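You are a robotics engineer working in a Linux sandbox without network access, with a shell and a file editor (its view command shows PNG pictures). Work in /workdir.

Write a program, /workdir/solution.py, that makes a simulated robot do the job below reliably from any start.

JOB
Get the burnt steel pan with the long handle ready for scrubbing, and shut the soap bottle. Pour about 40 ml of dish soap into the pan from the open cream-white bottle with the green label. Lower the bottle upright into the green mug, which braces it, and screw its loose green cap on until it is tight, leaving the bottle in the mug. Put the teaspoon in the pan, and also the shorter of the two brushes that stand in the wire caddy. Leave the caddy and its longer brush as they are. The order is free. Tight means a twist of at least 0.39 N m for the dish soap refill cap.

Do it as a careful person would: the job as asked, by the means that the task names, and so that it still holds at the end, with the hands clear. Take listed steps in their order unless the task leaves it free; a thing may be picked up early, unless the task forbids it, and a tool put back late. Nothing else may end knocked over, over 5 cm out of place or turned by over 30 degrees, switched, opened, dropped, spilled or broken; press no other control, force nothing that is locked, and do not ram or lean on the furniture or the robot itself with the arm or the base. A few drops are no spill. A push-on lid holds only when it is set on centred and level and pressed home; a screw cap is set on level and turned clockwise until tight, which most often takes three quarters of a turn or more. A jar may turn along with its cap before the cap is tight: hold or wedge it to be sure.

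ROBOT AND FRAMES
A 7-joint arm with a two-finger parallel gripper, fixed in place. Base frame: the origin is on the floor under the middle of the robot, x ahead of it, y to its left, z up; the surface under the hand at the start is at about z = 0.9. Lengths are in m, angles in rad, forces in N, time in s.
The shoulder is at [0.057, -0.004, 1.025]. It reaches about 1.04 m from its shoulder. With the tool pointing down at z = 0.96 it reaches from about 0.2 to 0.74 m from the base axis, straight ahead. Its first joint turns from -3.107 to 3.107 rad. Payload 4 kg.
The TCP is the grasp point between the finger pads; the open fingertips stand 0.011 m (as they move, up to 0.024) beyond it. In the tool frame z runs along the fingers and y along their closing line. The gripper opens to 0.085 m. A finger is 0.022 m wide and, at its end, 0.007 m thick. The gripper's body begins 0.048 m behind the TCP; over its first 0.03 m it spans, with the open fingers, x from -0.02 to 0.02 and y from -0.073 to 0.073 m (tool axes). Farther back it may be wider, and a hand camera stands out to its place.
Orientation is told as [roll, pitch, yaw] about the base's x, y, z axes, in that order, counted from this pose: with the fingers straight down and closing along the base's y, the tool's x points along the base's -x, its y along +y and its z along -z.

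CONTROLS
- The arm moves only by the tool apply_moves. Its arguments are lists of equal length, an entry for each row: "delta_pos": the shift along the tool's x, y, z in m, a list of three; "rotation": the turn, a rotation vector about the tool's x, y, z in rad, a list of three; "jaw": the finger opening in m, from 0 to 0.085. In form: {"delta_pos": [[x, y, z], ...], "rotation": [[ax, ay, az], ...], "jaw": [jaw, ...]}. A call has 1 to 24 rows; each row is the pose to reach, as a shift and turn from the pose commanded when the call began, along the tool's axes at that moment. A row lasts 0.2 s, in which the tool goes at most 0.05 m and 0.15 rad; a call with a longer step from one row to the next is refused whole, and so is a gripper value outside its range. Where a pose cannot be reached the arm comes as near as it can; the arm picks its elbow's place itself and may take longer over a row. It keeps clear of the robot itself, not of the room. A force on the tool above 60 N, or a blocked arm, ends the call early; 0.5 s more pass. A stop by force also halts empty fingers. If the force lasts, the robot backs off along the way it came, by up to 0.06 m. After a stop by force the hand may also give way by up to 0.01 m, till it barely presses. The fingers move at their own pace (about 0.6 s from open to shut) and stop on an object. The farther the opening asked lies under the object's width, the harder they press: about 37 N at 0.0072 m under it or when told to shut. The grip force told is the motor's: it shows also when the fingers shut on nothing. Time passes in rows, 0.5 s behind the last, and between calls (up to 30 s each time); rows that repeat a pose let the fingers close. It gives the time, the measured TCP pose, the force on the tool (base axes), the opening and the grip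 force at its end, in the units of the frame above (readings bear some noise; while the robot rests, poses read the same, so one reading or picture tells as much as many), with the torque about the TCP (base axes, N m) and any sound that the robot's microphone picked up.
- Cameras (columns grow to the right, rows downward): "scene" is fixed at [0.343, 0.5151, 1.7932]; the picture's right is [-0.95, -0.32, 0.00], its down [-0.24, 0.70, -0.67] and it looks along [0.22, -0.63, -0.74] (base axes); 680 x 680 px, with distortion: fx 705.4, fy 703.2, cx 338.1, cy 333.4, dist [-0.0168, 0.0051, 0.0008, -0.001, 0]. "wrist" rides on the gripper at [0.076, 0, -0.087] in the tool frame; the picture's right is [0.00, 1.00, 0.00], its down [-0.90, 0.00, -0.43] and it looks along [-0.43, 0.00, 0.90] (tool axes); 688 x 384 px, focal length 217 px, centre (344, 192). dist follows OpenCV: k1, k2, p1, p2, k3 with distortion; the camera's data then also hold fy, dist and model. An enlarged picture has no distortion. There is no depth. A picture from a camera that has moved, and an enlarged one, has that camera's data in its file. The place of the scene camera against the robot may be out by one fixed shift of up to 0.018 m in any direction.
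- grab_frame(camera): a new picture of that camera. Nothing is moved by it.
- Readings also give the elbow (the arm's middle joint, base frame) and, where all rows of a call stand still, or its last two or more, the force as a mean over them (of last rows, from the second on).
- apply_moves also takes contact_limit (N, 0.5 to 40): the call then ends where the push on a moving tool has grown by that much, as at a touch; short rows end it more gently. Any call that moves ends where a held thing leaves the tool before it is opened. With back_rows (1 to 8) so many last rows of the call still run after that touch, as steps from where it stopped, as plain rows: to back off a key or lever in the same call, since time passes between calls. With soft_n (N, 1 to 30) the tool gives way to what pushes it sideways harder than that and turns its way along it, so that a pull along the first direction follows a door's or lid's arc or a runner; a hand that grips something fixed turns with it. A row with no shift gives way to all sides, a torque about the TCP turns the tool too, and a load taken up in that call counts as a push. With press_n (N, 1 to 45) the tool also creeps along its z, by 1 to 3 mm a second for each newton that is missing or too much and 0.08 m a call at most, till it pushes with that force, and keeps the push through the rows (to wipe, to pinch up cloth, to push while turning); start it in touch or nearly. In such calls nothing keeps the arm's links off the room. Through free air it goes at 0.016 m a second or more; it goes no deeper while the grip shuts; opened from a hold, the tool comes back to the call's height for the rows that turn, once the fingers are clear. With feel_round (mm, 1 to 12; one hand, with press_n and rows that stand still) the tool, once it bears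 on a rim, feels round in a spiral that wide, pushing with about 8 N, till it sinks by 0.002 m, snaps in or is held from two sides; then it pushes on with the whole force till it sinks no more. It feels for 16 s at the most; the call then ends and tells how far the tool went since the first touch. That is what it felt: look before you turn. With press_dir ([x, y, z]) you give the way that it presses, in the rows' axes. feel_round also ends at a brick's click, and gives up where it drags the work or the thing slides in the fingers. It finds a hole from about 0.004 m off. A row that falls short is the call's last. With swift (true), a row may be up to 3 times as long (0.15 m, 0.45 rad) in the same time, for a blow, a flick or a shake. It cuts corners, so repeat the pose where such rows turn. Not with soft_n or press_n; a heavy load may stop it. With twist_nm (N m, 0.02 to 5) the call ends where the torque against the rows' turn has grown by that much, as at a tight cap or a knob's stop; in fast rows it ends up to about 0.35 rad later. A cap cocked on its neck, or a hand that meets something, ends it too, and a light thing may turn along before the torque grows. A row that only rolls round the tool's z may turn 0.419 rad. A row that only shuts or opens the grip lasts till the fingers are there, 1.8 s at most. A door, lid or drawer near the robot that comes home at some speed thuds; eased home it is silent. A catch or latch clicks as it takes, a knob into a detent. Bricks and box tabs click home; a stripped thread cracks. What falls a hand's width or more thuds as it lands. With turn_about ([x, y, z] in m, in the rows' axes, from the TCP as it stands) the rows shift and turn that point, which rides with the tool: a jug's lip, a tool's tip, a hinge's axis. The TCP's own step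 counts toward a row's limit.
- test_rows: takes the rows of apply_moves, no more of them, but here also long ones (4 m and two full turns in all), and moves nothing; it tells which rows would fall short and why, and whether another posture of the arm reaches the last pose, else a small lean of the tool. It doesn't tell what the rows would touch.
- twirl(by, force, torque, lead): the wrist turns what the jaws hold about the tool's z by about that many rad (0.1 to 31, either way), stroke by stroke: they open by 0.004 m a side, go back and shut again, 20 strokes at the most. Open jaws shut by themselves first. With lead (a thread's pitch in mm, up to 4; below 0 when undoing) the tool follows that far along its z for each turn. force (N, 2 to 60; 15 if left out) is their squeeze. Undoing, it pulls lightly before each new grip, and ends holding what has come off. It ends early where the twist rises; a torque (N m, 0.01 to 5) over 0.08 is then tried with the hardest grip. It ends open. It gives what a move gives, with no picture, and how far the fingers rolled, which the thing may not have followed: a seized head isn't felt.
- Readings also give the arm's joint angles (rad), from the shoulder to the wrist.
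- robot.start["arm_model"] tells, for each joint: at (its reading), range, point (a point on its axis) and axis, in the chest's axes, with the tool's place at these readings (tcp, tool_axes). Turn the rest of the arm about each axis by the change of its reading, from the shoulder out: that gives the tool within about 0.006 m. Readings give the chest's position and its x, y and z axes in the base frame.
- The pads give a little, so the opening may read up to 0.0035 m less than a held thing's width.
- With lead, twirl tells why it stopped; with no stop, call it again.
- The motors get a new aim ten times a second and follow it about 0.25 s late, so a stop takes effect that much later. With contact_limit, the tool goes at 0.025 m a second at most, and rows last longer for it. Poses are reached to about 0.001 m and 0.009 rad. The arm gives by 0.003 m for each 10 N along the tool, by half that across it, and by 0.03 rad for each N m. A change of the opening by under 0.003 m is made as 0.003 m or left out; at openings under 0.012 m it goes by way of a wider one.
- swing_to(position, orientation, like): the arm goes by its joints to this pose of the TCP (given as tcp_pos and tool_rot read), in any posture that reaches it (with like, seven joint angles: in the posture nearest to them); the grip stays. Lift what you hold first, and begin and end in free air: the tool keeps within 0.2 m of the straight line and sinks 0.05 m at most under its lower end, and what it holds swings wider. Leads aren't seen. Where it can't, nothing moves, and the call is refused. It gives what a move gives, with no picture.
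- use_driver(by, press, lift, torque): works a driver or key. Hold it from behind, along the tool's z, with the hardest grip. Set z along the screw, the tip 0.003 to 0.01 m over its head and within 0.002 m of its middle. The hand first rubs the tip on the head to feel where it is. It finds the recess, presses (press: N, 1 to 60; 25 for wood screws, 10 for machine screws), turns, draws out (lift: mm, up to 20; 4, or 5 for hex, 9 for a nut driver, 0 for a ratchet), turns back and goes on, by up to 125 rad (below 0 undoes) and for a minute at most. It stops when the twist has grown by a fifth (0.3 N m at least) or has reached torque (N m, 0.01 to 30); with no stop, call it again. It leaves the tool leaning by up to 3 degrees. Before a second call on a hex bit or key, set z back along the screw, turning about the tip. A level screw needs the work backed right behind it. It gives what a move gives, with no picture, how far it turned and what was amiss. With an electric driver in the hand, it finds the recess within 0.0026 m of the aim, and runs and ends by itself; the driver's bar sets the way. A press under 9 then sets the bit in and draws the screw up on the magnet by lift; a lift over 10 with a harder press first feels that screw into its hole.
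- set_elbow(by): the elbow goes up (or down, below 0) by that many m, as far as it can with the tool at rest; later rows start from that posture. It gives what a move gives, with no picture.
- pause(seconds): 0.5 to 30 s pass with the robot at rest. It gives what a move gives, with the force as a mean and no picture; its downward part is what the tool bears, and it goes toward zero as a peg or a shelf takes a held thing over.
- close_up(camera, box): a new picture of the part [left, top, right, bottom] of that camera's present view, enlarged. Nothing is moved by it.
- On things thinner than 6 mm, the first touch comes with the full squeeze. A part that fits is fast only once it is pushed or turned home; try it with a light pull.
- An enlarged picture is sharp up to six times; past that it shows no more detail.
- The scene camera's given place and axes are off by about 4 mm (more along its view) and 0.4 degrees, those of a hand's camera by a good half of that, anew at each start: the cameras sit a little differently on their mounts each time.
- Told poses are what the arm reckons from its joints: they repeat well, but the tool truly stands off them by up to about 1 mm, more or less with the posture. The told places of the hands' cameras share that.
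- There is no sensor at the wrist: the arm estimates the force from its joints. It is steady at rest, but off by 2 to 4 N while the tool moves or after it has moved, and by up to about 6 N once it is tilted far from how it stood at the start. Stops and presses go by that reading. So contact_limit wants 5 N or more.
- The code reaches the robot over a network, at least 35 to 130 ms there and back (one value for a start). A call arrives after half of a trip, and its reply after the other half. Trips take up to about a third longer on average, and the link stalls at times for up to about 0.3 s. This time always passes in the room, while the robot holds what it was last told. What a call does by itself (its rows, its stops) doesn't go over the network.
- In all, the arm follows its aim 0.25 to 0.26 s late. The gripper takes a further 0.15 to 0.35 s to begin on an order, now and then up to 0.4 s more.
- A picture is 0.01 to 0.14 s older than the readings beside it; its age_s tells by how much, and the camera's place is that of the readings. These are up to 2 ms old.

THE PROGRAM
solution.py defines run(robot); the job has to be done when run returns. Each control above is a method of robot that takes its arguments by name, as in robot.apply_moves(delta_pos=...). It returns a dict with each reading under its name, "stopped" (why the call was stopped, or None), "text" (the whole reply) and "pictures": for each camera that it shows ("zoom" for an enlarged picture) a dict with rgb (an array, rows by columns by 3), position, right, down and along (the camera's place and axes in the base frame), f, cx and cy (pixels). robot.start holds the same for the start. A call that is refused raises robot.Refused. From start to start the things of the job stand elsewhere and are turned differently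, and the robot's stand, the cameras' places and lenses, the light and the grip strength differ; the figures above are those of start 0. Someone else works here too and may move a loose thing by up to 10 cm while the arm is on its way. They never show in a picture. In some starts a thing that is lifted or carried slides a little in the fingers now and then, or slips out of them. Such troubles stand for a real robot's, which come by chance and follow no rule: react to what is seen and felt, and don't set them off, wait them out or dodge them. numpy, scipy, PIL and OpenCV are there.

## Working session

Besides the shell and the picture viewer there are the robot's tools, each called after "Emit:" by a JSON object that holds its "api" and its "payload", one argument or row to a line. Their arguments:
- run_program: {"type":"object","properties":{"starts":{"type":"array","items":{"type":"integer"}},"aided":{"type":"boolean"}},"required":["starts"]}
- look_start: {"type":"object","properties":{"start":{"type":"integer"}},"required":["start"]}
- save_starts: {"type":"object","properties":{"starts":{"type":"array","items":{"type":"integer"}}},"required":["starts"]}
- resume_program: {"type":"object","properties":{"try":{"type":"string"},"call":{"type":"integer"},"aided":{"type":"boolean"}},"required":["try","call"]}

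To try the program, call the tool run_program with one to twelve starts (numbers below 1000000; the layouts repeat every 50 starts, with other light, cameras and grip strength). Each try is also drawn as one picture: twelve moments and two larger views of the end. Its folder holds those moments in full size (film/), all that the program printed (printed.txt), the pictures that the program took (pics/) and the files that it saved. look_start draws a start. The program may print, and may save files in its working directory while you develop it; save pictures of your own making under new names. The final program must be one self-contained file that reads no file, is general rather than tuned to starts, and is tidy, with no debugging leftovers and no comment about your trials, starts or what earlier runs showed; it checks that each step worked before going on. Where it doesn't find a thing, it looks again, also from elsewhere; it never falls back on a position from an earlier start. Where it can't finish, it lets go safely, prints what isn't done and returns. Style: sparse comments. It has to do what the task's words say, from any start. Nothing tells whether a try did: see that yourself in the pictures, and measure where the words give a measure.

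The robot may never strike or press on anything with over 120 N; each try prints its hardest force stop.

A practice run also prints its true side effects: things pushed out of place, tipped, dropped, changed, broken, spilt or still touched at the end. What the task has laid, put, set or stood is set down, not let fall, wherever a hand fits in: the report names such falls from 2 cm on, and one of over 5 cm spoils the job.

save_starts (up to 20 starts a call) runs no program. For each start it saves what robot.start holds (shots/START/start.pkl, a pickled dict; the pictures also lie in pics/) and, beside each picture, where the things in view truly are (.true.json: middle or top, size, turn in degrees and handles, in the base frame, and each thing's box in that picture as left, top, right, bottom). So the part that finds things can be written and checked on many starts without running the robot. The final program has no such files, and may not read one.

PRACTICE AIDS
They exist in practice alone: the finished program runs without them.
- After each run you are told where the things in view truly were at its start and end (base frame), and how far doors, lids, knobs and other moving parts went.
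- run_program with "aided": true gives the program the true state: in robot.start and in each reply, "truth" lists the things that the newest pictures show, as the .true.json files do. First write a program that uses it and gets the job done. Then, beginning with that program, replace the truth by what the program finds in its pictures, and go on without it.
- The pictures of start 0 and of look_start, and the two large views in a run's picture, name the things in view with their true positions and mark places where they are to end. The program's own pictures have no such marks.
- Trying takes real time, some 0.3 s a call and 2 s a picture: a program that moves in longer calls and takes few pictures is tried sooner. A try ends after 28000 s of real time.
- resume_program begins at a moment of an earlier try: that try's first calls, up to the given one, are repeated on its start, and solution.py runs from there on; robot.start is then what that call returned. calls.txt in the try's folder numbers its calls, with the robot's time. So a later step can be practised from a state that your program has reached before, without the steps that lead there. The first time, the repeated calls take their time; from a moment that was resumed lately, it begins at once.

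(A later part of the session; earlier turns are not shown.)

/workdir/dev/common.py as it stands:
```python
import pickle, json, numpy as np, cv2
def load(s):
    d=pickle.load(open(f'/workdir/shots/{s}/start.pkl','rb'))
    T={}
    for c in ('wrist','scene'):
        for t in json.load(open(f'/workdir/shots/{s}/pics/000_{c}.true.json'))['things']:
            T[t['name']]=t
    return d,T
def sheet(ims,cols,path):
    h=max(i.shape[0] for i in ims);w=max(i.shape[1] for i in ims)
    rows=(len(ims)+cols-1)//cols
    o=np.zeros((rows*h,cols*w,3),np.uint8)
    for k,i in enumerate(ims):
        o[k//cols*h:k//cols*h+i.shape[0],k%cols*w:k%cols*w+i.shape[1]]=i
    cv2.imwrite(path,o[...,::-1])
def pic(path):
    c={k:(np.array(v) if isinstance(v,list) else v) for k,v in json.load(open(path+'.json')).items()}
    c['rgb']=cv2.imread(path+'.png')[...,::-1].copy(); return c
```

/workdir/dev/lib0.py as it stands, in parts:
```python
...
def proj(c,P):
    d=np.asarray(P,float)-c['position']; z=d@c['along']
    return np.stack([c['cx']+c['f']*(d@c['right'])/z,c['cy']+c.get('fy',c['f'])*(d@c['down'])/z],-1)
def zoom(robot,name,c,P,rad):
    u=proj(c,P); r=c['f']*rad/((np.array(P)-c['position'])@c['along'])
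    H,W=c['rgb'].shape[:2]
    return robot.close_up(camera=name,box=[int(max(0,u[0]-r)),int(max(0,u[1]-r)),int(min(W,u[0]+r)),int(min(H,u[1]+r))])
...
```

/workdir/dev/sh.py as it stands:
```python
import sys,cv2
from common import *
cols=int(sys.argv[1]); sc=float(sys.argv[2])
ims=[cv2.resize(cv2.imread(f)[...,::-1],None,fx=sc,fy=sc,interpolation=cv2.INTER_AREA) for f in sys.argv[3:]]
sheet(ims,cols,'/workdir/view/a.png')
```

Emit:
{"api": "resume_program", "payload": {
  "try": "014_start4",
  "call": 182,
  "aided": true
}}

```text
start 4: the program ran to its end; ended at 255 s after 15 calls; force stops 0; side effects: pot brush is still touched; picture: runs/016_start4/film.png
truly, at the start (base frame, m): dish soap refill bottle middle [0.599, -0.099, 0.995], turned 135.0 degrees; burnt milk pan middle [0.813, -0.154, 0.949], turned 70.0 degrees; used mug middle [0.294, -0.175, 0.947], turned 62.0 degrees; used teaspoon middle [0.508, -0.217, 0.907], turned 96.0 degrees; coconut fibre pot brush middle [0.763, 0.185, 1.004], turned 130.0 degrees; tap spout middle [0.673, 0.368, 1.193], turned to 0.0 degrees (shut 0.0, open 55.0); dish soap refill cap middle [0.48, -0.1, 0.909], turned -90.0 degrees; wooden dish brush middle [0.81, 0.19, 1.03], turned 146.0 degrees; soap pump middle [0.791, 0.076, 1.051], slid to -0.0 (shut 0.0, open 0.011); clip jaw middle [0.723, 0.116, 0.924], turned to -0.0 degrees (shut -20.0, open 24.0); tap lever middle [0.782, 0.28, 1.033], turned to 0.0 degrees (shut 0.0, open 18.0); pump collar middle [0.798, 0.076, 0.985], turned -91.0 degrees; wire hanging clip middle [0.747, 0.117, 0.935], turned -90.0 degrees; tap heat hub middle [0.77, 0.305, 0.997], turned to -0.0 degrees (shut 0.0, open 70.0); soap dispenser middle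 [0.798, 0.076, 0.98], turned -91.0 degrees
truly, at the end (base frame, m): dish soap refill bottle middle [0.287, -0.19, 1.002], turned -76.0 degrees; burnt milk pan middle [0.813, -0.154, 0.949], turned 70.0 degrees; used mug middle [0.297, -0.175, 0.947], turned 57.0 degrees; used teaspoon middle [0.799, -0.242, 0.945], turned 167.0 degrees; coconut fibre pot brush middle [0.663, 0.186, 1.102], turned 130.0 degrees; wooden dish brush middle [0.815, 0.192, 1.031], turned 147.0 degrees; tap lever middle [0.782, 0.28, 1.033], turned to 0.0 degrees (shut 0.0, open 18.0); soap pump middle [0.791, 0.077, 1.051], slid to -0.0 (shut 0.0, open 0.011); pump collar middle [0.798, 0.077, 0.985], turned -91.0 degrees; tap heat hub middle [0.77, 0.305, 0.997], turned to -0.0 degrees (shut 0.0, open 70.0); clip jaw middle [0.723, 0.116, 0.924], turned to -0.0 degrees (shut -20.0, open 24.0); wire hanging clip middle [0.747, 0.117, 0.935], turned -90.0 degrees; soap dispenser middle [0.798, 0.077, 0.98], turned -91.0 degrees; tap spout middle [0.673, 0.368, 1.193], turned to 0.0 degrees (shut 0.0, open 55.0); wire sink caddy middle [0.805, 0.135, 0.958], turned -90.0 degrees; wooden chopping board middle [0.881, 0.26, 1.093], turned -90.0 degrees
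truly, parts that move: tap spout turns from 0 (shut) to 55 (open) degrees: 0 at the start, 0 to 0 on the way, 0 at the end; soap pump slides from 0 (shut) to 11 (open) mm: -0 at the start, -0 to -0 on the way, -0 at the end; clip jaw turns from -20 (shut) to 24 (open) degrees: -0 at the start, -0 to -0 on the way, -0 at the end; tap lever turns from 0 (shut) to 18 (open) degrees: 0 at the start, 0 to 0 on the way, 0 at the end; tap heat hub turns from 0 (shut) to 70 (open) degrees: -0 at the start, -0 to -0 on the way, -0 at the end
[0.07053835 0.07492971 0.99469085]
pre [0.6858, 0.1789, 1.0071] [-1.1, 0.4, -0.3] 0.0447 [[[0.763, 0.185, 1.004], 130.0, 5], [[0.81, 0.19, 1.03], 146.0, 6], [[0.805, 0.133, 0.958], -90.0, 1]]
at [0.7657, 0.1796, 1.0005] [-0.9, -0.3, 0.6] 0.0447 [[[0.763, 0.185, 1.004], 130.0, 5], [[0.81, 0.19, 1.03], 146.0, 6], [[0.805, 0.133, 0.958], -90.0, 1]]
g [0.7661, 0.1794, 1.0009] [-0.1, -0.3, 2.4] 0.0164 [[[0.763, 0.186, 1.004], 129.0, 5], [[0.81, 0.191, 1.03], 145.0, 7], [[0.805, 0.134, 0.958], -90.0, 1]]
up [0.7653, 0.1806, 1.0085] [-0.9, -0.8, 0.4] 0.0164 [[[0.762, 0.187, 1.011], 130.0, 5], [[0.81, 0.191, 1.03], 145.0, 7], [[0.805, 0.135, 0.958], -90.0, 1]]
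up [0.7666, 0.1803, 1.0184] [-1.7, 0.9, 0.4] 0.0164 [[[0.763, 0.187, 1.021], 129.0, 5], [[0.81, 0.191, 1.03], 145.0, 7], [[0.805, 0.135, 0.958], -90.0, 1]]
up [0.7649, 0.1811, 1.0281] [-1.3, 0.2, 0.0] 0.0164 [[[0.762, 0.188, 1.031], 129.0, 5], [[0.81, 0.191, 1.03], 145.0, 7], [[0.805, 0.135, 0.958], -90.0, 1]]
up [0.7655, 0.1826, 1.036] [-1.2, 0.2, -0.3] 0.0164 [[[0.762, 0.189, 1.039], 129.0, 5], [[0.81, 0.191, 1.03], 145.0, 7], [[0.805, 0.135, 0.958], -90.0, 1]]
up [0.7654, 0.1825, 1.046] [-0.5, -2.2, 0.4] 0.0164 [[[0.762, 0.189, 1.049], 130.0, 5], [[0.81, 0.191, 1.03], 146.0, 7], [[0.805, 0.135, 0.958], -90.0, 1]]
up [0.7645, 0.1837, 1.0547] [0.4, -2.0, -0.5] 0.0164 [[[0.762, 0.19, 1.058], 130.0, 5], [[0.812, 0.192, 1.03], 146.0, 7], [[0.805, 0.135, 0.958], -90.0, 1]]
up [0.7644, 0.1835, 1.0632] [-1.2, -1.9, 0.1] 0.0164 [[[0.761, 0.19, 1.066], 130.0, 5], [[0.814, 0.192, 1.031], 146.0, 7], [[0.805, 0.135, 0.958], -90.0, 1]]
up [0.765, 0.1848, 1.0729] [1.2, -2.1, 0.6] 0.0164 [[[0.762, 0.191, 1.076], 129.0, 5], [[0.815, 0.192, 1.031], 147.0, 6], [[0.805, 0.135, 0.958], -90.0, 1]]
out [0.6656, 0.1792, 1.0997] [-0.7, 0.1, -1.1] 0.0164 [[[0.663, 0.186, 1.102], 130.0, 5], [[0.815, 0.192, 1.031], 147.0, 6], [[0.805, 0.135, 0.958], -90.0, 1]]
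```

```bash
mkdir -p /workdir/dev/src; cd /workdir/dev/src; cat > a_base.py <<'E'
"""Soap the pan, cap the bottle in the mug, and lay the teaspoon and the short brush in the pan."""
import cv2
import numpy as np
from scipy import ndimage, optimize
from scipy.spatial.transform import Rotation

UP = np.array([0.0, 0.0, 1.0])
DOWNWARD = np.diag([-1.0, 1.0, -1.0])
COUNTER = 0.9
OPEN = 0.085

# Sizes of the things; heights count from each thing's foot.
BOTTLE_R, BOTTLE_H, SHOULDER_H, NECK_R, NECK_H, BOTTLE_WALL = 0.033, 0.19, 0.13, 0.0145, 0.17, 0.0012
MUG_R, MUG_H, MUG_FLOOR = 0.040, 0.094, 0.007
CAP_R, CAP_H = 0.0183, 0.0175
PAN_R, PAN_H, PAN_FLOOR, PAN_REACH = 0.069, 0.068, 0.004, 0.215
SPOON_L = 0.14
BRUSH_R, BRUSH_GRIP_H, BRUSH_FOOT = 0.0085, 0.10, 0.078


class Trouble(Exception):
    """A step did not work out."""


def unit(v):
    v = np.asarray(v, float)
    return v / np.linalg.norm(v, axis=-1, keepdims=True)


def heading(azimuth):
    return np.stack([np.cos(azimuth), np.sin(azimuth), np.zeros_like(azimuth)], -1)


def azimuth_of(v):
    return float(np.arctan2(v[1], v[0]))


def wrap(angle):
    return (angle + np.pi) % (2 * np.pi) - np.pi


def above(p, height=0.0):
    return np.array([p[0], p[1], COUNTER + height])


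def apart(p, q):
    return float(np.hypot(p[0] - q[0], p[1] - q[1]))


def turn(rotvec):
    return cv2.Rodrigues(np.array(rotvec, float))[0]


def turn_of(R):
    return Rotation.from_matrix(R).as_rotvec()


def tool_axes(azimuth, tilt=0.0, roll=0.0):
    """Fingers tilted from straight down toward the azimuth, with the camera on that side."""
    return turn(azimuth * UP) @ turn([0, -tilt, 0]) @ DOWNWARD @ turn([0, 0, np.pi + roll])


def ring(count):
    return heading(np.arange(count) * 2 * np.pi / count)


def ramp(x, low, high):
    return np.clip((x - low) / (high - low), 0.0, 1.0)


def fingertip(jaw):
    """How far the fingertips stand beyond the TCP at this opening."""
    return float(np.interp(jaw, [0.0, 0.025, 0.045, 0.065, OPEN], [0.024, 0.024, 0.022, 0.018, 0.011]))


def beads(a, b, radius, count):
    """Spheres (x, y, z, radius) along a line."""
    return np.c_[np.linspace(a, b, count), np.full(count, radius)]


def hand_spheres(jaw):
    half = jaw / 2
    parts = [beads([0, 0, -0.10], [0, 0, -0.13], 0.039, 3), beads([0, 0, -0.16], [0, 0, -0.31], 0.047, 6),
             beads([0.072, -0.03, -0.158], [0.072, 0.03, -0.158], 0.023, 3),
             [[0.084, 0, -0.102, 0.030], [-0.052, 0, -0.10, 0.027]]]
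    for side in (-1, 1):
        knuckle = side * (0.033 + 0.5 * half)
        parts += [beads([0, side * (half + 0.003), fingertip(jaw) - 0.011], [0, side * (half + 0.006), -0.015], 0.011, 3),
                  beads([0, side * (half + 0.012), -0.028], [0, knuckle, -0.048], 0.017, 3),
                  beads([0, knuckle, -0.066], [0, side * 0.012, -0.072], 0.022, 3)]
    return np.vstack(parts)


class Kinematics:
    def __init__(self, start):
        model = start["arm_model"]
        origin, axes = np.array(start["chest position"]), np.array(start["chest axes"])
        self.at = np.array(model["at"])
        self.low, self.high = np.array(model["range"]).T
        self.points = np.array(model["point"]) @ axes + origin
        self.axes = unit(np.array(model["axis"]) @ axes)
        self.tcp = np.array(model["tcp"]) @ axes + origin
        self.tool = Rotation.from_matrix((np.array(model["tool_axes"]) @ axes).T).as_matrix()
        self.shoulder = np.array([*self.points[0, :2], self.points[1, 2]])
        self.upper, self.fore, self.hand = np.linalg.norm(np.diff([*self.points[1::2], self.tcp], axis=0), axis=1)

    def forward(self, q):
        """The TCP, the tool's axes, and a point and the axis of each joint."""
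        R, shift = np.eye(3), np.zeros(3)
        points, axes = np.empty((7, 3)), np.empty((7, 3))
        for i in range(7):
            points[i], axes[i] = R @ self.points[i] + shift, R @ self.axes[i]
            R = R @ turn(self.axes[i] * (q[i] - self.at[i]))
            shift = points[i] - R @ self.points[i]
        return R @ self.tcp + shift, R @ self.tool, points, axes

    def follow(self, q, p, R):
        """The posture that reaches the pose from a nearby posture, or None."""
        for k in range(25):
            tcp, tool, points, axes = self.forward(q)
            error = np.r_[p - tcp, 0.3 * turn_of(R @ tool.T)]
            if k > 3 and np.linalg.norm(error) < 5e-4:
                return q
            J = np.vstack([np.cross(axes, tcp - points).T, 0.3 * axes.T])
            inverse = J.T @ np.linalg.inv(J @ J.T + 1e-4 * np.eye(6))
            ease = np.clip(self.low + 0.4 - q, 0, None) - np.clip(q - self.high + 0.4, 0, None)
            ease[2] -= 0.2 * q[2]
            step = inverse @ error + (k < 3) * (np.eye(7) - inverse @ J) @ ease
            q = np.clip(q + step * min(1.0, 0.4 / (np.abs(step).max() + 1e-9)), self.low, self.high)
        return None

    def solve(self, p, R):
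        """The elbow-up posture farthest from the joints' limits, or None."""
        wrist = p - self.hand * R[:, 2] - self.shoulder
        span = np.linalg.norm(wrist)
        bend = (span ** 2 - self.upper ** 2 - self.fore ** 2) / (2 * self.upper * self.fore)
        if not -0.9 < bend < 0.995:
            return None
        q = np.zeros(7)
        q[0], q[3] = azimuth_of(wrist), np.arccos(bend)
        q[1] = np.arccos(wrist[2] / span) - np.arctan2(self.fore * np.sin(q[3]), self.upper + self.fore * bend)
        _, tool, _, axes = self.forward(q)
        basis = np.array([np.cross(axes[5], axes[4]), axes[5], axes[4]])
        M = basis @ R @ tool.T @ basis.T
        a, b, c = np.arctan2(M[1, 2], M[0, 2]), np.arccos(np.clip(M[2, 2], -1, 1)), np.arctan2(M[2, 1], -M[2, 0])
        c *= np.sign(axes[4] @ axes[6])
        found = [self.follow(np.r_[q[:4], seed], p, R) for seed in ([a, b, c], [wrap(a + np.pi), -b, wrap(c + np.pi)])]
        return max((q for q in found if q is not None), key=lambda q: self.margin(q) - 0.05 * abs(q[4]), default=None)

    def margin(self, q):
        return float(min((q - self.low).min(), (self.high - q).min()))

    def radial(self, p):
        return azimuth_of(p - self.shoulder)
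E
cd ..; cat > t6.py <<'E'
from common import *
from lib0 import proj
exec(open('src/a_base.py').read())
import glob,time
ims=[]
for f,p,R,j in ((sorted(glob.glob('../runs/006_start4/pics/*zoom.png'))[-1],[0.599,-0.099,1.078],tool_axes(-0.2,0.9),0.066),('../runs/004_start4/pics/014_zoom.png',[0.6234,0.1845,1.064],tool_axes(0,1.3),0.085),(sorted(glob.glob('../runs/015_start4/pics/*zoom.png'))[-1],[0.777,-0.1917,1.0392],tool_axes(-0.3,0.5),0.035)):
    c=pic(f[:-4]);c['position']=c['position']+[0.008,0.0145,0];im=np.clip(c['rgb']*1.6,0,255).astype(np.uint8)
    for s in hand_spheres(j):
        P=p+R@s[:3];u=proj(c,P);cv2.circle(im,tuple(u.round().astype(int).tolist()),int(c['f']*s[3]/((P-c['position'])@c['along'])),(255,255,0),1)
    ims.append(cv2.resize(im,None,fx=.8,fy=.8,interpolation=cv2.INTER_AREA))
sheet(ims,3,'../view/a.png')
K=Kinematics(load(4)[0]);t=time.time()
for p,R in (([0.77,0.18,1.0],tool_axes(0,1.5)),([0.285,-0.19,1.025],tool_axes(0.8,0.9)),([0.5,-0.2,0.92],tool_axes(2.3)),([0.88,-0.2,0.96],tool_axes(-0.2,0.6))): print(K.solve(np.array(p),R))
print(time.time()-t,K.upper,K.fore,K.hand)
for s in range(0,50,3):
    d,T=load(s+2 if s==33 else s);c=d['pictures']['scene'];print((c['position']+c['along']*(0.95-c['position'][2])/c['along'][2]).round(2)[:2],end='')
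E
python3 t6.py
```

```text
[ 4.19038105e-01  8.30757336e-01  3.86608797e-04  1.88860761e+00
 -4.67864883e-01 -1.11732334e+00  1.85994318e-01]
[-1.42074740e+00  3.18402433e-01  8.97627644e-04  1.97200683e+00
 -6.74123908e-01  1.51817927e+00  2.49950809e+00]
[-0.45833484  0.52959464 -0.04438945  1.5708628   0.02585395  1.04168528
  2.70719387]
[-2.51673283e-01  1.01161739e+00 -6.65036851e-04  6.63091330e-01
 -3.76446625e-02  8.67830239e-01  6.71917125e-02]
0.01018667221069336 0.42075505999798885 0.31443984113618745 0.30950032310162146
[ 0.59 -0.2 ][0.36 0.11][0.48 0.1 ][ 0.64 -0.2 ][ 0.54 -0.09][0.69 0.07][0.46 0.11][0.48 0.12][0.54 0.12][0.34 0.09][0.33 0.02][ 0.42 -0.3 ][0.5  0.17][ 0.7  -0.14][ 0.52 -0.1 ][ 0.38 -0.06][0.57 0.16]
```

View /workdir/view/a.png

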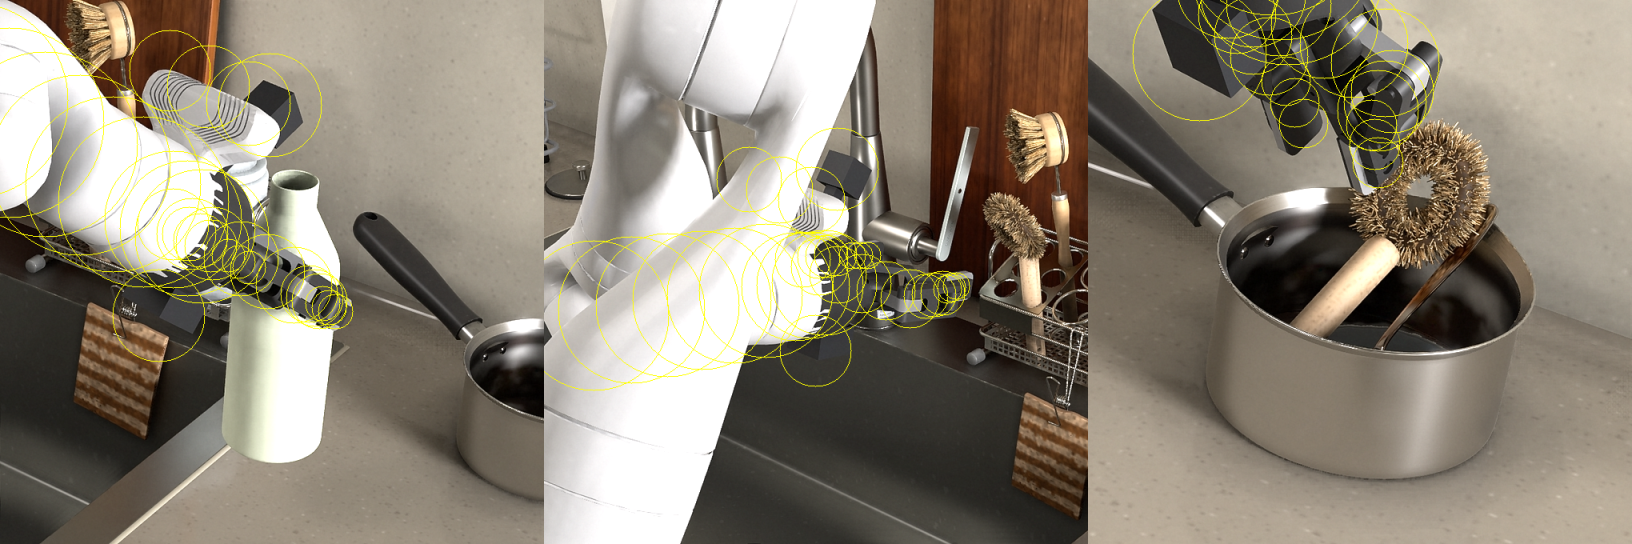

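```bash
cd /workdir/dev/src; python3 - <<'E'
s=open('a_base.py').read()
s=s.replace("beads([0.072, -0.03, -0.158], [0.072, 0.03, -0.158], 0.023, 3)","beads([0.066, -0.028, -0.155], [0.066, 0.028, -0.155], 0.026, 3)").replace("[[0.084, 0, -0.102, 0.030], [-0.052, 0, -0.10, 0.027]]","[[0.083, 0, -0.099, 0.028], [-0.052, 0, -0.092, 0.027]]")
open('a_base.py','w').write(s)
E
cat > b_arm.py <<'E'


def post_distance(P, centre, radius, top):
    out = np.hypot(P[:, 0] - centre[0], P[:, 1] - centre[1]) - radius
    return corner_distance(out, P[:, 2] - COUNTER - top)


def corner_distance(*gaps):
    gaps = np.array(gaps)
    return np.linalg.norm(np.maximum(gaps, 0), axis=0) + np.minimum(gaps.max(axis=0), 0)


def rod_distance(P, a, b, radius):
    along = np.clip((P - a) @ (b - a) / ((b - a) @ (b - a)), 0, 1)
    return np.linalg.norm(P - a - along[:, None] * (b - a), axis=1) - radius


class World:
    """Where the things were last seen, and how near a set of spheres comes to them."""

    def __init__(self):
        self.at = {}
        self.facing = {}
        self.inward = None

    def distances(self, P):
        at, facing = self.at, self.facing
        yield "counter", P[:, 2] - COUNTER
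        if "bottle" in at:
            for radius, top in ((BOTTLE_R, 0.145), (0.027, 0.163), (0.02, 0.2)):
                yield "bottle", post_distance(P, at["bottle"], radius, top)
        if "mug" in at:
            yield "mug", post_distance(P, at["mug"], MUG_R, MUG_H)
            if "mug" in facing:
                yield "mug", post_distance(P, at["mug"] + 0.06 * heading(facing["mug"]), 0.017, 0.085)
        if "cap" in at:
            yield "cap", post_distance(P, at["cap"], CAP_R, CAP_H)
        if "spoon" in at and "spoon" in facing:
            half = heading(facing["spoon"]) * (SPOON_L / 2 - 0.01)
            yield "spoon", rod_distance(P, above(at["spoon"]) - half, above(at["spoon"]) + half, 0.012)
        if "pan" in at:
            wall = np.abs(np.hypot(*(P - at["pan"]).T[:2]) - PAN_R + 0.003) - 0.004
            yield "pan", corner_distance(wall, P[:, 2] - COUNTER - PAN_H)
            if "pan" in facing:
                way = heading(facing["pan"])
                yield "pan", rod_distance(P, above(at["pan"], 0.056) + PAN_R * way,
                                          above(at["pan"], 0.087) + (PAN_REACH - 0.01) * way, 0.013)
        if self.inward is None:
            return
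        depth = P @ self.inward
        backs = [at[name] @ self.inward + room for name, room in (("pan", PAN_R), ("caddy", 0.12)) if name in at]
        if backs:
            yield "wall", max(backs) - depth
        if "caddy" in at:
            along = np.cross(UP, self.inward)
            if "pan" in at and (at["caddy"] - at["pan"]) @ along < 0:
                along = -along
            front, side, height = at["caddy"] @ self.inward - depth, (P - at["caddy"]) @ along, P[:, 2] - COUNTER
            yield "caddy", corner_distance(front - 0.045, np.abs(side) - 0.155, height - 0.165)
            yield "caddy", corner_distance(front - 0.04, np.abs(side - 0.03) - 0.08, height - 0.25)
            yield "tap", corner_distance(front - 0.22, np.abs(side - 0.2) - 0.04, height - 0.40)

    def clearance(self, spheres, skip=()):
        return min((float((d - spheres[:, 3]).min()) for name, d in self.distances(spheres[:, :3]) if name not in skip),
                   default=1.0)


def between(a, b, step, swivel):
    """Poses from a to b, at most a step and a swivel apart."""
    spin = turn_of(a[1].T @ b[1])
    count = int(max(1, np.ceil(np.linalg.norm(b[0] - a[0]) / step), np.ceil(np.linalg.norm(spin) / swivel)))
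    return [(a[0] + (b[0] - a[0]) * k / count, a[1] @ turn(spin * k / count)) for k in range(1, count + 1)]


def placed(spheres, p, R):
    return np.c_[spheres[:, :3] @ R.T + p, spheres[:, 3]]


class Arm:
    def __init__(self, robot, world):
        self.robot, self.world = robot, world
        self.model = Kinematics(robot.start)
        self.jaw = OPEN
        self.load = None
        self.note(robot.start)

    def note(self, reply):
        self.p = np.array(reply["tcp_pos"])
        self.R = Rotation.from_euler("xyz", reply["tool_rot"]).as_matrix() @ DOWNWARD
        self.q = np.array(reply["joint angles"])
        self.width = reply["gripper_width"]
        self.force, self.torque = np.array(reply.get("mean force", reply["force"])), np.array(reply["torque"])
        self.time = reply["t"]
        self.stopped = reply["stopped"]

    def rows(self, poses, **options):
        self.note(self.robot.apply_moves(delta_pos=[(self.R.T @ (p - self.p)).tolist() for p, _ in poses],
                                         rotation=[turn_of(self.R.T @ R).tolist() for _, R in poses],
                                         jaw=[float(self.jaw)] * len(poses), **options))

    def trace(self, poses, step=0.04, swivel=0.12, **options):
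        """Moves through the poses; False where the arm was stopped or fell short."""
        path = [row for a, b in zip([(self.p, self.R)] + poses, poses) for row in between(a, b, step, swivel)]
        size = int(np.ceil(len(path) / np.ceil(len(path) / 24)))
        for k in range(0, len(path), size):
            part = path[k:k + size]
            self.rows(part, **options)
            if self.stopped or not self.near(*part[-1], 0.006, 0.025):
                return False
        return True

    def go(self, p, R=None, **options):
        return self.trace([(p, self.R if R is None else R)], **options)

    def near(self, p, R, shift, angle):
        return np.linalg.norm(p - self.p) < shift and np.linalg.norm(turn_of(self.R.T @ R)) < angle

    def settle(self, p, R, shift=0.0006, angle=0.005):
        for _ in range(4):
            if self.near(p, R, shift, angle):
                return
            self.go(p, R)

    def feel(self, p, R=None, limit=6.0, step=0.003):
        """Creeps toward the pose; True where something was touched on the way."""
        self.go(p, R, step=step, contact_limit=limit)
        return bool(self.stopped)

    def grip(self, jaw):
        self.jaw = jaw
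        self.rows([(self.p, self.R)] * 2)

    def wait(self, seconds):
        self.note(self.robot.pause(seconds=seconds))

    def body(self, p, R, q=None, jaw=None):
        """Spheres over the hand and its load and, given a posture, over the arm's links."""
        spheres = hand_spheres(self.width if jaw is None else jaw)
        parts = [placed(spheres if self.load is None else np.vstack([spheres, self.load]), p, R)]
        if q is not None:
            shoulder, elbow, wrist = self.model.forward(q)[2][1::2]
            parts += [beads(shoulder, elbow, 0.052, 10)[2:], beads(elbow, wrist, 0.052, 8)]
        return np.vstack(parts)

    def room(self, poses, skip=(), jaw=None, q=None):
        """The least clearance along the poses and the postures that reach them; -1 where one is out of reach."""
        least, postures = 1.0, []
        for p, R in poses:
            q = self.model.solve(p, R) if q is None else self.model.follow(q, p, R)
            if q is None or self.model.margin(q) < 0.06:
                return -1.0, None
            least = min(least, self.world.clearance(self.body(p, R, q, jaw), skip))
            postures.append(q)
        return least, np.array(postures)

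    def swing_room(self, a, b):
        postures = np.linspace(a, b, int(np.abs(b - a).max() / 0.08) + 3)
        return min(self.world.clearance(self.body(*self.model.forward(q)[:2], q)) for q in postures)

    def swing(self, q, splits=2):
        p, R = self.model.forward(q)[:2]
        try:
            self.note(self.robot.swing_to(position=p.tolist(), like=q.tolist(),
                                          orientation=Rotation.from_matrix(R @ DOWNWARD).as_euler("xyz").tolist()))
        except self.robot.Refused:
            return splits > 0 and self.swing((self.q + q) / 2, splits - 1) and self.swing(q, splits - 1)
        return not self.stopped

    def raised(self, p, R, height):
        """The pose lifted to that height, and drawn toward the robot as far as reach requires."""
        for back in (0.0, 0.04, 0.08, 0.12, 0.18):
            top = np.array([p[0], p[1], max(p[2], COUNTER + height)]) - back * heading(self.model.radial(p))
            q = self.model.solve(top, R)
            if q is not None and self.model.margin(q) > 0.05:
                return top
        return p

    def travel(self, p, R):
        """Goes through free air to the pose, over whatever is in the way."""
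        goal = self.model.solve(p, R)
        if goal is None:
            raise Trouble("a pose is out of reach")
        routes = []
        for height in (0.0, 0.16, 0.24, 0.30, 0.36):
            first, second = self.raised(self.p, self.R, height), self.raised(p, R, height)
            a, b = self.model.follow(self.q, first, self.R), self.model.follow(goal, second, R)
            if a is not None and b is not None:
                routes.append((self.swing_room(a, b), first, b))
                if routes[-1][0] > 0.035:
                    break
        room, first, b = max(routes, key=lambda route: route[0], default=(-1.0, None, None))
        if room < 0.005:
            raise Trouble("no free way was found")
        if np.linalg.norm(first - self.p) > 0.003:
            self.go(first)
        if not self.swing(b) and self.stopped:
            raise Trouble("the arm was stopped on its way")
        if not self.near(p, R, 0.003, 0.015) and not self.go(p, R, step=0.03):
            raise Trouble("the arm did not get to its pose")
E
cat > c_cam.py <<'E'


EYE = np.array([0.076, 0.0, -0.087])
EYE_AXES = np.array([[0.0, 1.0, 0.0], [-0.902, 0.0, -0.4317], [-0.4317, 0.0, 0.902]])


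class View:
    """A picture with its camera; the correction is a shift and a turn in the camera's own axes."""

    def __init__(self, picture, on_hand, correction=None):
        self.rgb, self.on_hand = picture["rgb"], on_hand
        self.told = np.array(picture["position"], float)
        self.told_axes = Rotation.from_matrix([picture["right"], picture["down"], picture["along"]]).as_matrix()
        self.focal = np.array([picture["f"], picture.get("fy", picture["f"])], float)
        self.centre = np.array([picture["cx"], picture["cy"]], float) - 0.5
        self.dist = picture.get("dist")
        self.correct(np.zeros(6) if correction is None else correction)

    def correct(self, correction):
        self.position = self.told + correction[:3] @ self.told_axes
        self.axes = turn(correction[3:]) @ self.told_axes

    def project(self, P):
        local = (np.asarray(P, float) - self.position) @ self.axes.T
        flat = local[..., :2] / np.maximum(local[..., 2:], 1e-3)
        if self.dist is not None:
            k1, k2, p1, p2, k3 = self.dist
            x, y = np.clip(flat[..., 0], -1.5, 1.5), np.clip(flat[..., 1], -1.5, 1.5)
            r2 = x * x + y * y
            gain = 1 + r2 * (k1 + r2 * (k2 + r2 * k3))
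            flat = np.stack([x * gain + 2 * p1 * x * y + p2 * (r2 + 2 * x * x),
                             y * gain + p1 * (r2 + 2 * y * y) + 2 * p2 * x * y], -1)
        return flat * self.focal + self.centre

    def ray(self, pixel):
        flat = (np.asarray(pixel, float) - self.centre) / self.focal
        return unit(np.concatenate([flat, np.ones_like(flat[..., :1])], -1) @ self.axes)
E
cat > ../collect.py <<'E'

def run(robot):
    W=World();a=Arm(robot,W)
    T={t['name']:t for t in robot.start['truth']}
    g=lambda n:np.array(T[n]['centre']);y=lambda n:np.radians(T[n]['yaw'])
    br=g('coconut fibre pot brush');n=y('coconut fibre pot brush')-np.radians(130)
    W.inward=heading(n);left=np.cross(UP,W.inward)
    W.at=dict(bottle=above(g('dish soap refill bottle')),mug=above(g('used mug')-0.019*heading(y('used mug'))),pan=above(g('burnt milk pan')-0.075*heading(y('burnt milk pan'))),spoon=above(g('used teaspoon')),caddy=above(br+0.01*W.inward-0.006*left),cap=above(br-0.283*W.inward-0.285*left))
    def snap(X,rad):
        v=View(dict(robot.start['pictures']['wrist'],position=a.p+a.R@EYE,right=a.R@EYE_AXES[0],down=a.R@EYE_AXES[1],along=a.R@EYE_AXES[2]),True)
        u=v.project(X);r=217*rad/((X-v.position)@v.axes[2])
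        robot.close_up(camera='wrist',box=[int(max(0,u[0]-r)),int(max(0,u[1]-r)),int(min(688,u[0]+r)),int(min(384,u[1]+r))])
    def look(X,dist,rad,opts,off=0):
        for da,tilt in opts:
            R=tool_axes(a.model.radial(X)+da,tilt);p=X+dist*UP-R@EYE+off
            if a.room([(p,R)])[0]>0.02:
                a.travel(p,R);snap(X,rad);return
        print('no view',X);snap(a.p,0.1)
    az=a.model.radial((W.at['pan']+W.at['mug']+W.at['bottle'])/3)
    for d in (0.35,-0.35):
        a.travel(above(a.model.shoulder,0.38)+0.4*heading(az+d),tool_axes(az+d,0.45));robot.grab_frame(camera='wrist')
    O=[(0,0.3),(0,0.1),(0,0.5),(0.6,0.3),(-0.6,0.3),(1.2,0.2),(-1.2,0.2)]
    rng=np.random.default_rng();j=lambda s:np.r_[rng.normal(0,s,2),0]
    look(above(W.at['mug'],MUG_H),0.17,0.06,[(1.57,0.1)],j(0.004));look(above(W.at['mug'],MUG_H),0.17,0.06,[(-1.57,0.1)],j(0.002))
    look(above(W.at['cap'],CAP_H),0.31,0.06,O,j(0.01))
    look(above(W.at['spoon']),0.33,0.11,O,j(0.01))
    look(above(W.at['bottle'],BOTTLE_H),0.16,0.045,O,j(0.006))
    look(above(W.at['pan'],PAN_H),0.25,0.10,[(0,0.65),(0.4,0.65),(-0.4,0.65)],j(0.005)-0.08*heading(a.model.radial(W.at['pan'])))
    for d in (0.45,-0.15):
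        R=tool_axes(n+d,1.3);X=above(W.at['caddy'],0.15);a.travel(X-0.2*heading(n+d)+0.07*UP-R@EYE+j(0.008)+(0.1*UP if d>0 else 0),R);snap(X,0.12)
E
cat a_base.py b_arm.py c_cam.py ../collect.py > /workdir/solution.py
```

```text
(no output)
```

Emit:
{"api": "run_program", "payload": {
  "starts": [0,35],
  "aided": true
}}

```text
start 0: the program ran to its end; ended at 59 s after 25 calls; force stops 0; side effects: none; picture: runs/017_start0/film.png
truly, at the start (base frame, m): dish soap refill bottle middle [0.472, -0.226, 0.995], turned 100.0 degrees; burnt milk pan middle [0.763, -0.175, 0.949], turned 90.0 degrees; used mug middle [0.291, -0.138, 0.947], turned -135.0 degrees; used teaspoon middle [0.587, -0.284, 0.907], turned -101.0 degrees; coconut fibre pot brush middle [0.762, 0.135, 1.004], turned 130.0 degrees; dish soap refill cap middle [0.48, -0.15, 0.909], turned -90.0 degrees; greasy dinner plate middle [0.575, -0.52, 0.912], turned -90.0 degrees
truly, at the end (base frame, m): dish soap refill bottle middle [0.472, -0.226, 0.995], turned 100.0 degrees; burnt milk pan middle [0.763, -0.175, 0.949], turned 90.0 degrees; used mug middle [0.291, -0.138, 0.947], turned -135.0 degrees; used teaspoon middle [0.587, -0.284, 0.907], turned -101.0 degrees; coconut fibre pot brush middle [0.762, 0.135, 1.004], turned 130.0 degrees; tap lever middle [0.782, 0.23, 1.033], turned to 0.0 degrees (shut 0.0, open 18.0); clip jaw middle [0.723, 0.066, 0.924], turned to -0.0 degrees (shut -20.0, open 24.0); tap heat hub middle [0.77, 0.255, 0.997], turned to -0.0 degrees (shut 0.0, open 70.0); wire hanging clip middle [0.747, 0.067, 0.935], turned -90.0 degrees; wooden dish brush middle [0.81, 0.14, 1.03], turned 146.0 degrees; wire sink caddy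 middle [0.805, 0.084, 0.958], turned -90.0 degrees; soap pump middle [0.791, 0.026, 1.051], slid to -0.0 (shut 0.0, open 0.011); striped knitted scrubber middle [0.728, 0.07, 0.86], its own corners [[0.726, 0.113, 0.813], [0.727, 0.038, 0.805], [0.735, 0.027, 0.906], [0.728, 0.101, 0.915]], 15% lying open; pump collar middle [0.798, 0.026, 0.985], turned -91.0 degrees; soap dispenser middle [0.798, 0.026, 0.98], turned -91.0 degrees; tap spout middle [0.673, 0.318, 1.193], turned to 0.0 degrees (shut 0.0, open 55.0)
truly, parts that move: soap pump slides from 0 (shut) to 11 (open) mm: -0 at the start, -0 to -0 on the way, -0 at the end; tap spout turns from 0 (shut) to 55 (open) degrees: 0 at the start, 0 to 0 on the way, 0 at the end; cutlery unit drawer slides from 0 (shut) to 565 (open) mm: 0 at the start, 0 to 0 on the way, 0 at the end; clip jaw turns from -20 (shut) to 24 (open) degrees: -0 at the start, -0 to -0 on the way, -0 at the end; tap lever turns from 0 (shut) to 18 (open) degrees: 0 at the start, 0 to 0 on the way, 0 at the end; tap heat hub turns from 0 (shut) to 70 (open) degrees: -0 at the start, -0 to -0 on the way, -0 at the end

start 35: the program ran to its end; ended at 60 s after 28 calls; force stops 0; side effects: none; picture: runs/017_start35/film.png
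truly, at the start (base frame, m): dish soap refill bottle middle [0.354, -0.56, 0.995], turned -60.0 degrees; burnt milk pan middle [0.443, -0.705, 0.949], turned -136.0 degrees; used mug middle [0.009, -0.439, 0.947], turned -25.0 degrees; used teaspoon middle [0.243, -0.629, 0.907], turned 60.0 degrees; coconut fibre pot brush middle [0.67, -0.479, 1.004], turned 85.0 degrees; dish soap refill cap middle [0.269, -0.481, 0.909], turned -135.0 degrees
truly, at the end (base frame, m): dish soap refill bottle middle [0.354, -0.56, 0.995], turned -60.0 degrees; burnt milk pan middle [0.443, -0.705, 0.949], turned -136.0 degrees; used mug middle [0.009, -0.439, 0.947], turned -25.0 degrees; used teaspoon middle [0.243, -0.629, 0.907], turned 60.0 degrees; coconut fibre pot brush middle [0.67, -0.479, 1.004], turned 85.0 degrees; clip jaw middle [0.593, -0.5, 0.924], turned to -0.0 degrees (shut -20.0, open 24.0); wire hanging clip middle [0.611, -0.516, 0.935], turned -135.0 degrees; tap lever middle [0.751, -0.425, 1.033], turned to 0.0 degrees (shut 0.0, open 18.0); tap heat hub middle [0.76, -0.4, 0.997], turned to -0.0 degrees (shut 0.0, open 70.0); wooden dish brush middle [0.707, -0.509, 1.03], turned 101.0 degrees; wire sink caddy middle [0.664, -0.546, 0.958], turned -135.0 degrees; soap pump middle [0.614, -0.576, 1.051], slid to -0.0 (shut 0.0, open 0.011); striped knitted scrubber middle [0.6, -0.501, 0.86], its own corners [[0.629, -0.469, 0.813], [0.576, -0.523, 0.805], [0.574, -0.536, 0.906], [0.621, -0.479, 0.915]], 15% lying open; pump collar middle [0.618, -0.581, 0.985], turned -136.0 degrees; soap dispenser middle [0.618, -0.581, 0.98], turned -136.0 degrees; tap spout middle [0.736, -0.286, 1.193], turned to 0.0 degrees (shut 0.0, open 55.0)
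truly, parts that move: tap spout turns from 0 (shut) to 55 (open) degrees: 0 at the start, 0 to 0 on the way, 0 at the end; cutlery unit drawer slides from 0 (shut) to 565 (open) mm: 0 at the start, 0 to 0 on the way, 0 at the end; soap pump slides from 0 (shut) to 11 (open) mm: -0 at the start, -0 to -0 on the way, -0 at the end; clip jaw turns from -20 (shut) to 24 (open) degrees: -0 at the start, -0 to -0 on the way, -0 at the end; tap lever turns from 0 (shut) to 18 (open) degrees: 0 at the start, 0 to 0 on the way, 0 at the end; tap heat hub turns from 0 (shut) to 70 (open) degrees: -0 at the start, -0 to -0 on the way, -0 at the end
```

```bash
cd /workdir; cd $(ls -d runs/*|tail -1)/pics; cat ../calls.txt | tr '\n' ';'; python3 /workdir/dev/sh.py 4 0.7 $(ls *.png | tail -10)
```

```text
1 5.6 s swing_to;2 5.7 s grab_frame;3 8.3 s swing_to;4 8.4 s grab_frame;5 14.3 s swing_to;6 14.4 s close_up;7 25.4 s swing_to;8 25.5 s close_up;9 31.4 s swing_to;10 31.5 s close_up;11 33.7 s swing_to;12 33.8 s close_up;13 34.8 s apply_moves;14 36.3 s swing_to;15 37.3 s apply_moves;16 37.3 s close_up;17 38.4 s apply_moves;18 40.6 s swing_to;19 41.9 s apply_moves;20 42.0 s close_up;21 43.5 s apply_moves;22 50.0 s swing_to;23 50.8 s apply_moves;24 50.8 s close_up;25 51.6 s apply_moves;26 58.9 s swing_to;27 60.3 s apply_moves;28 60.4 s close_up;
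```

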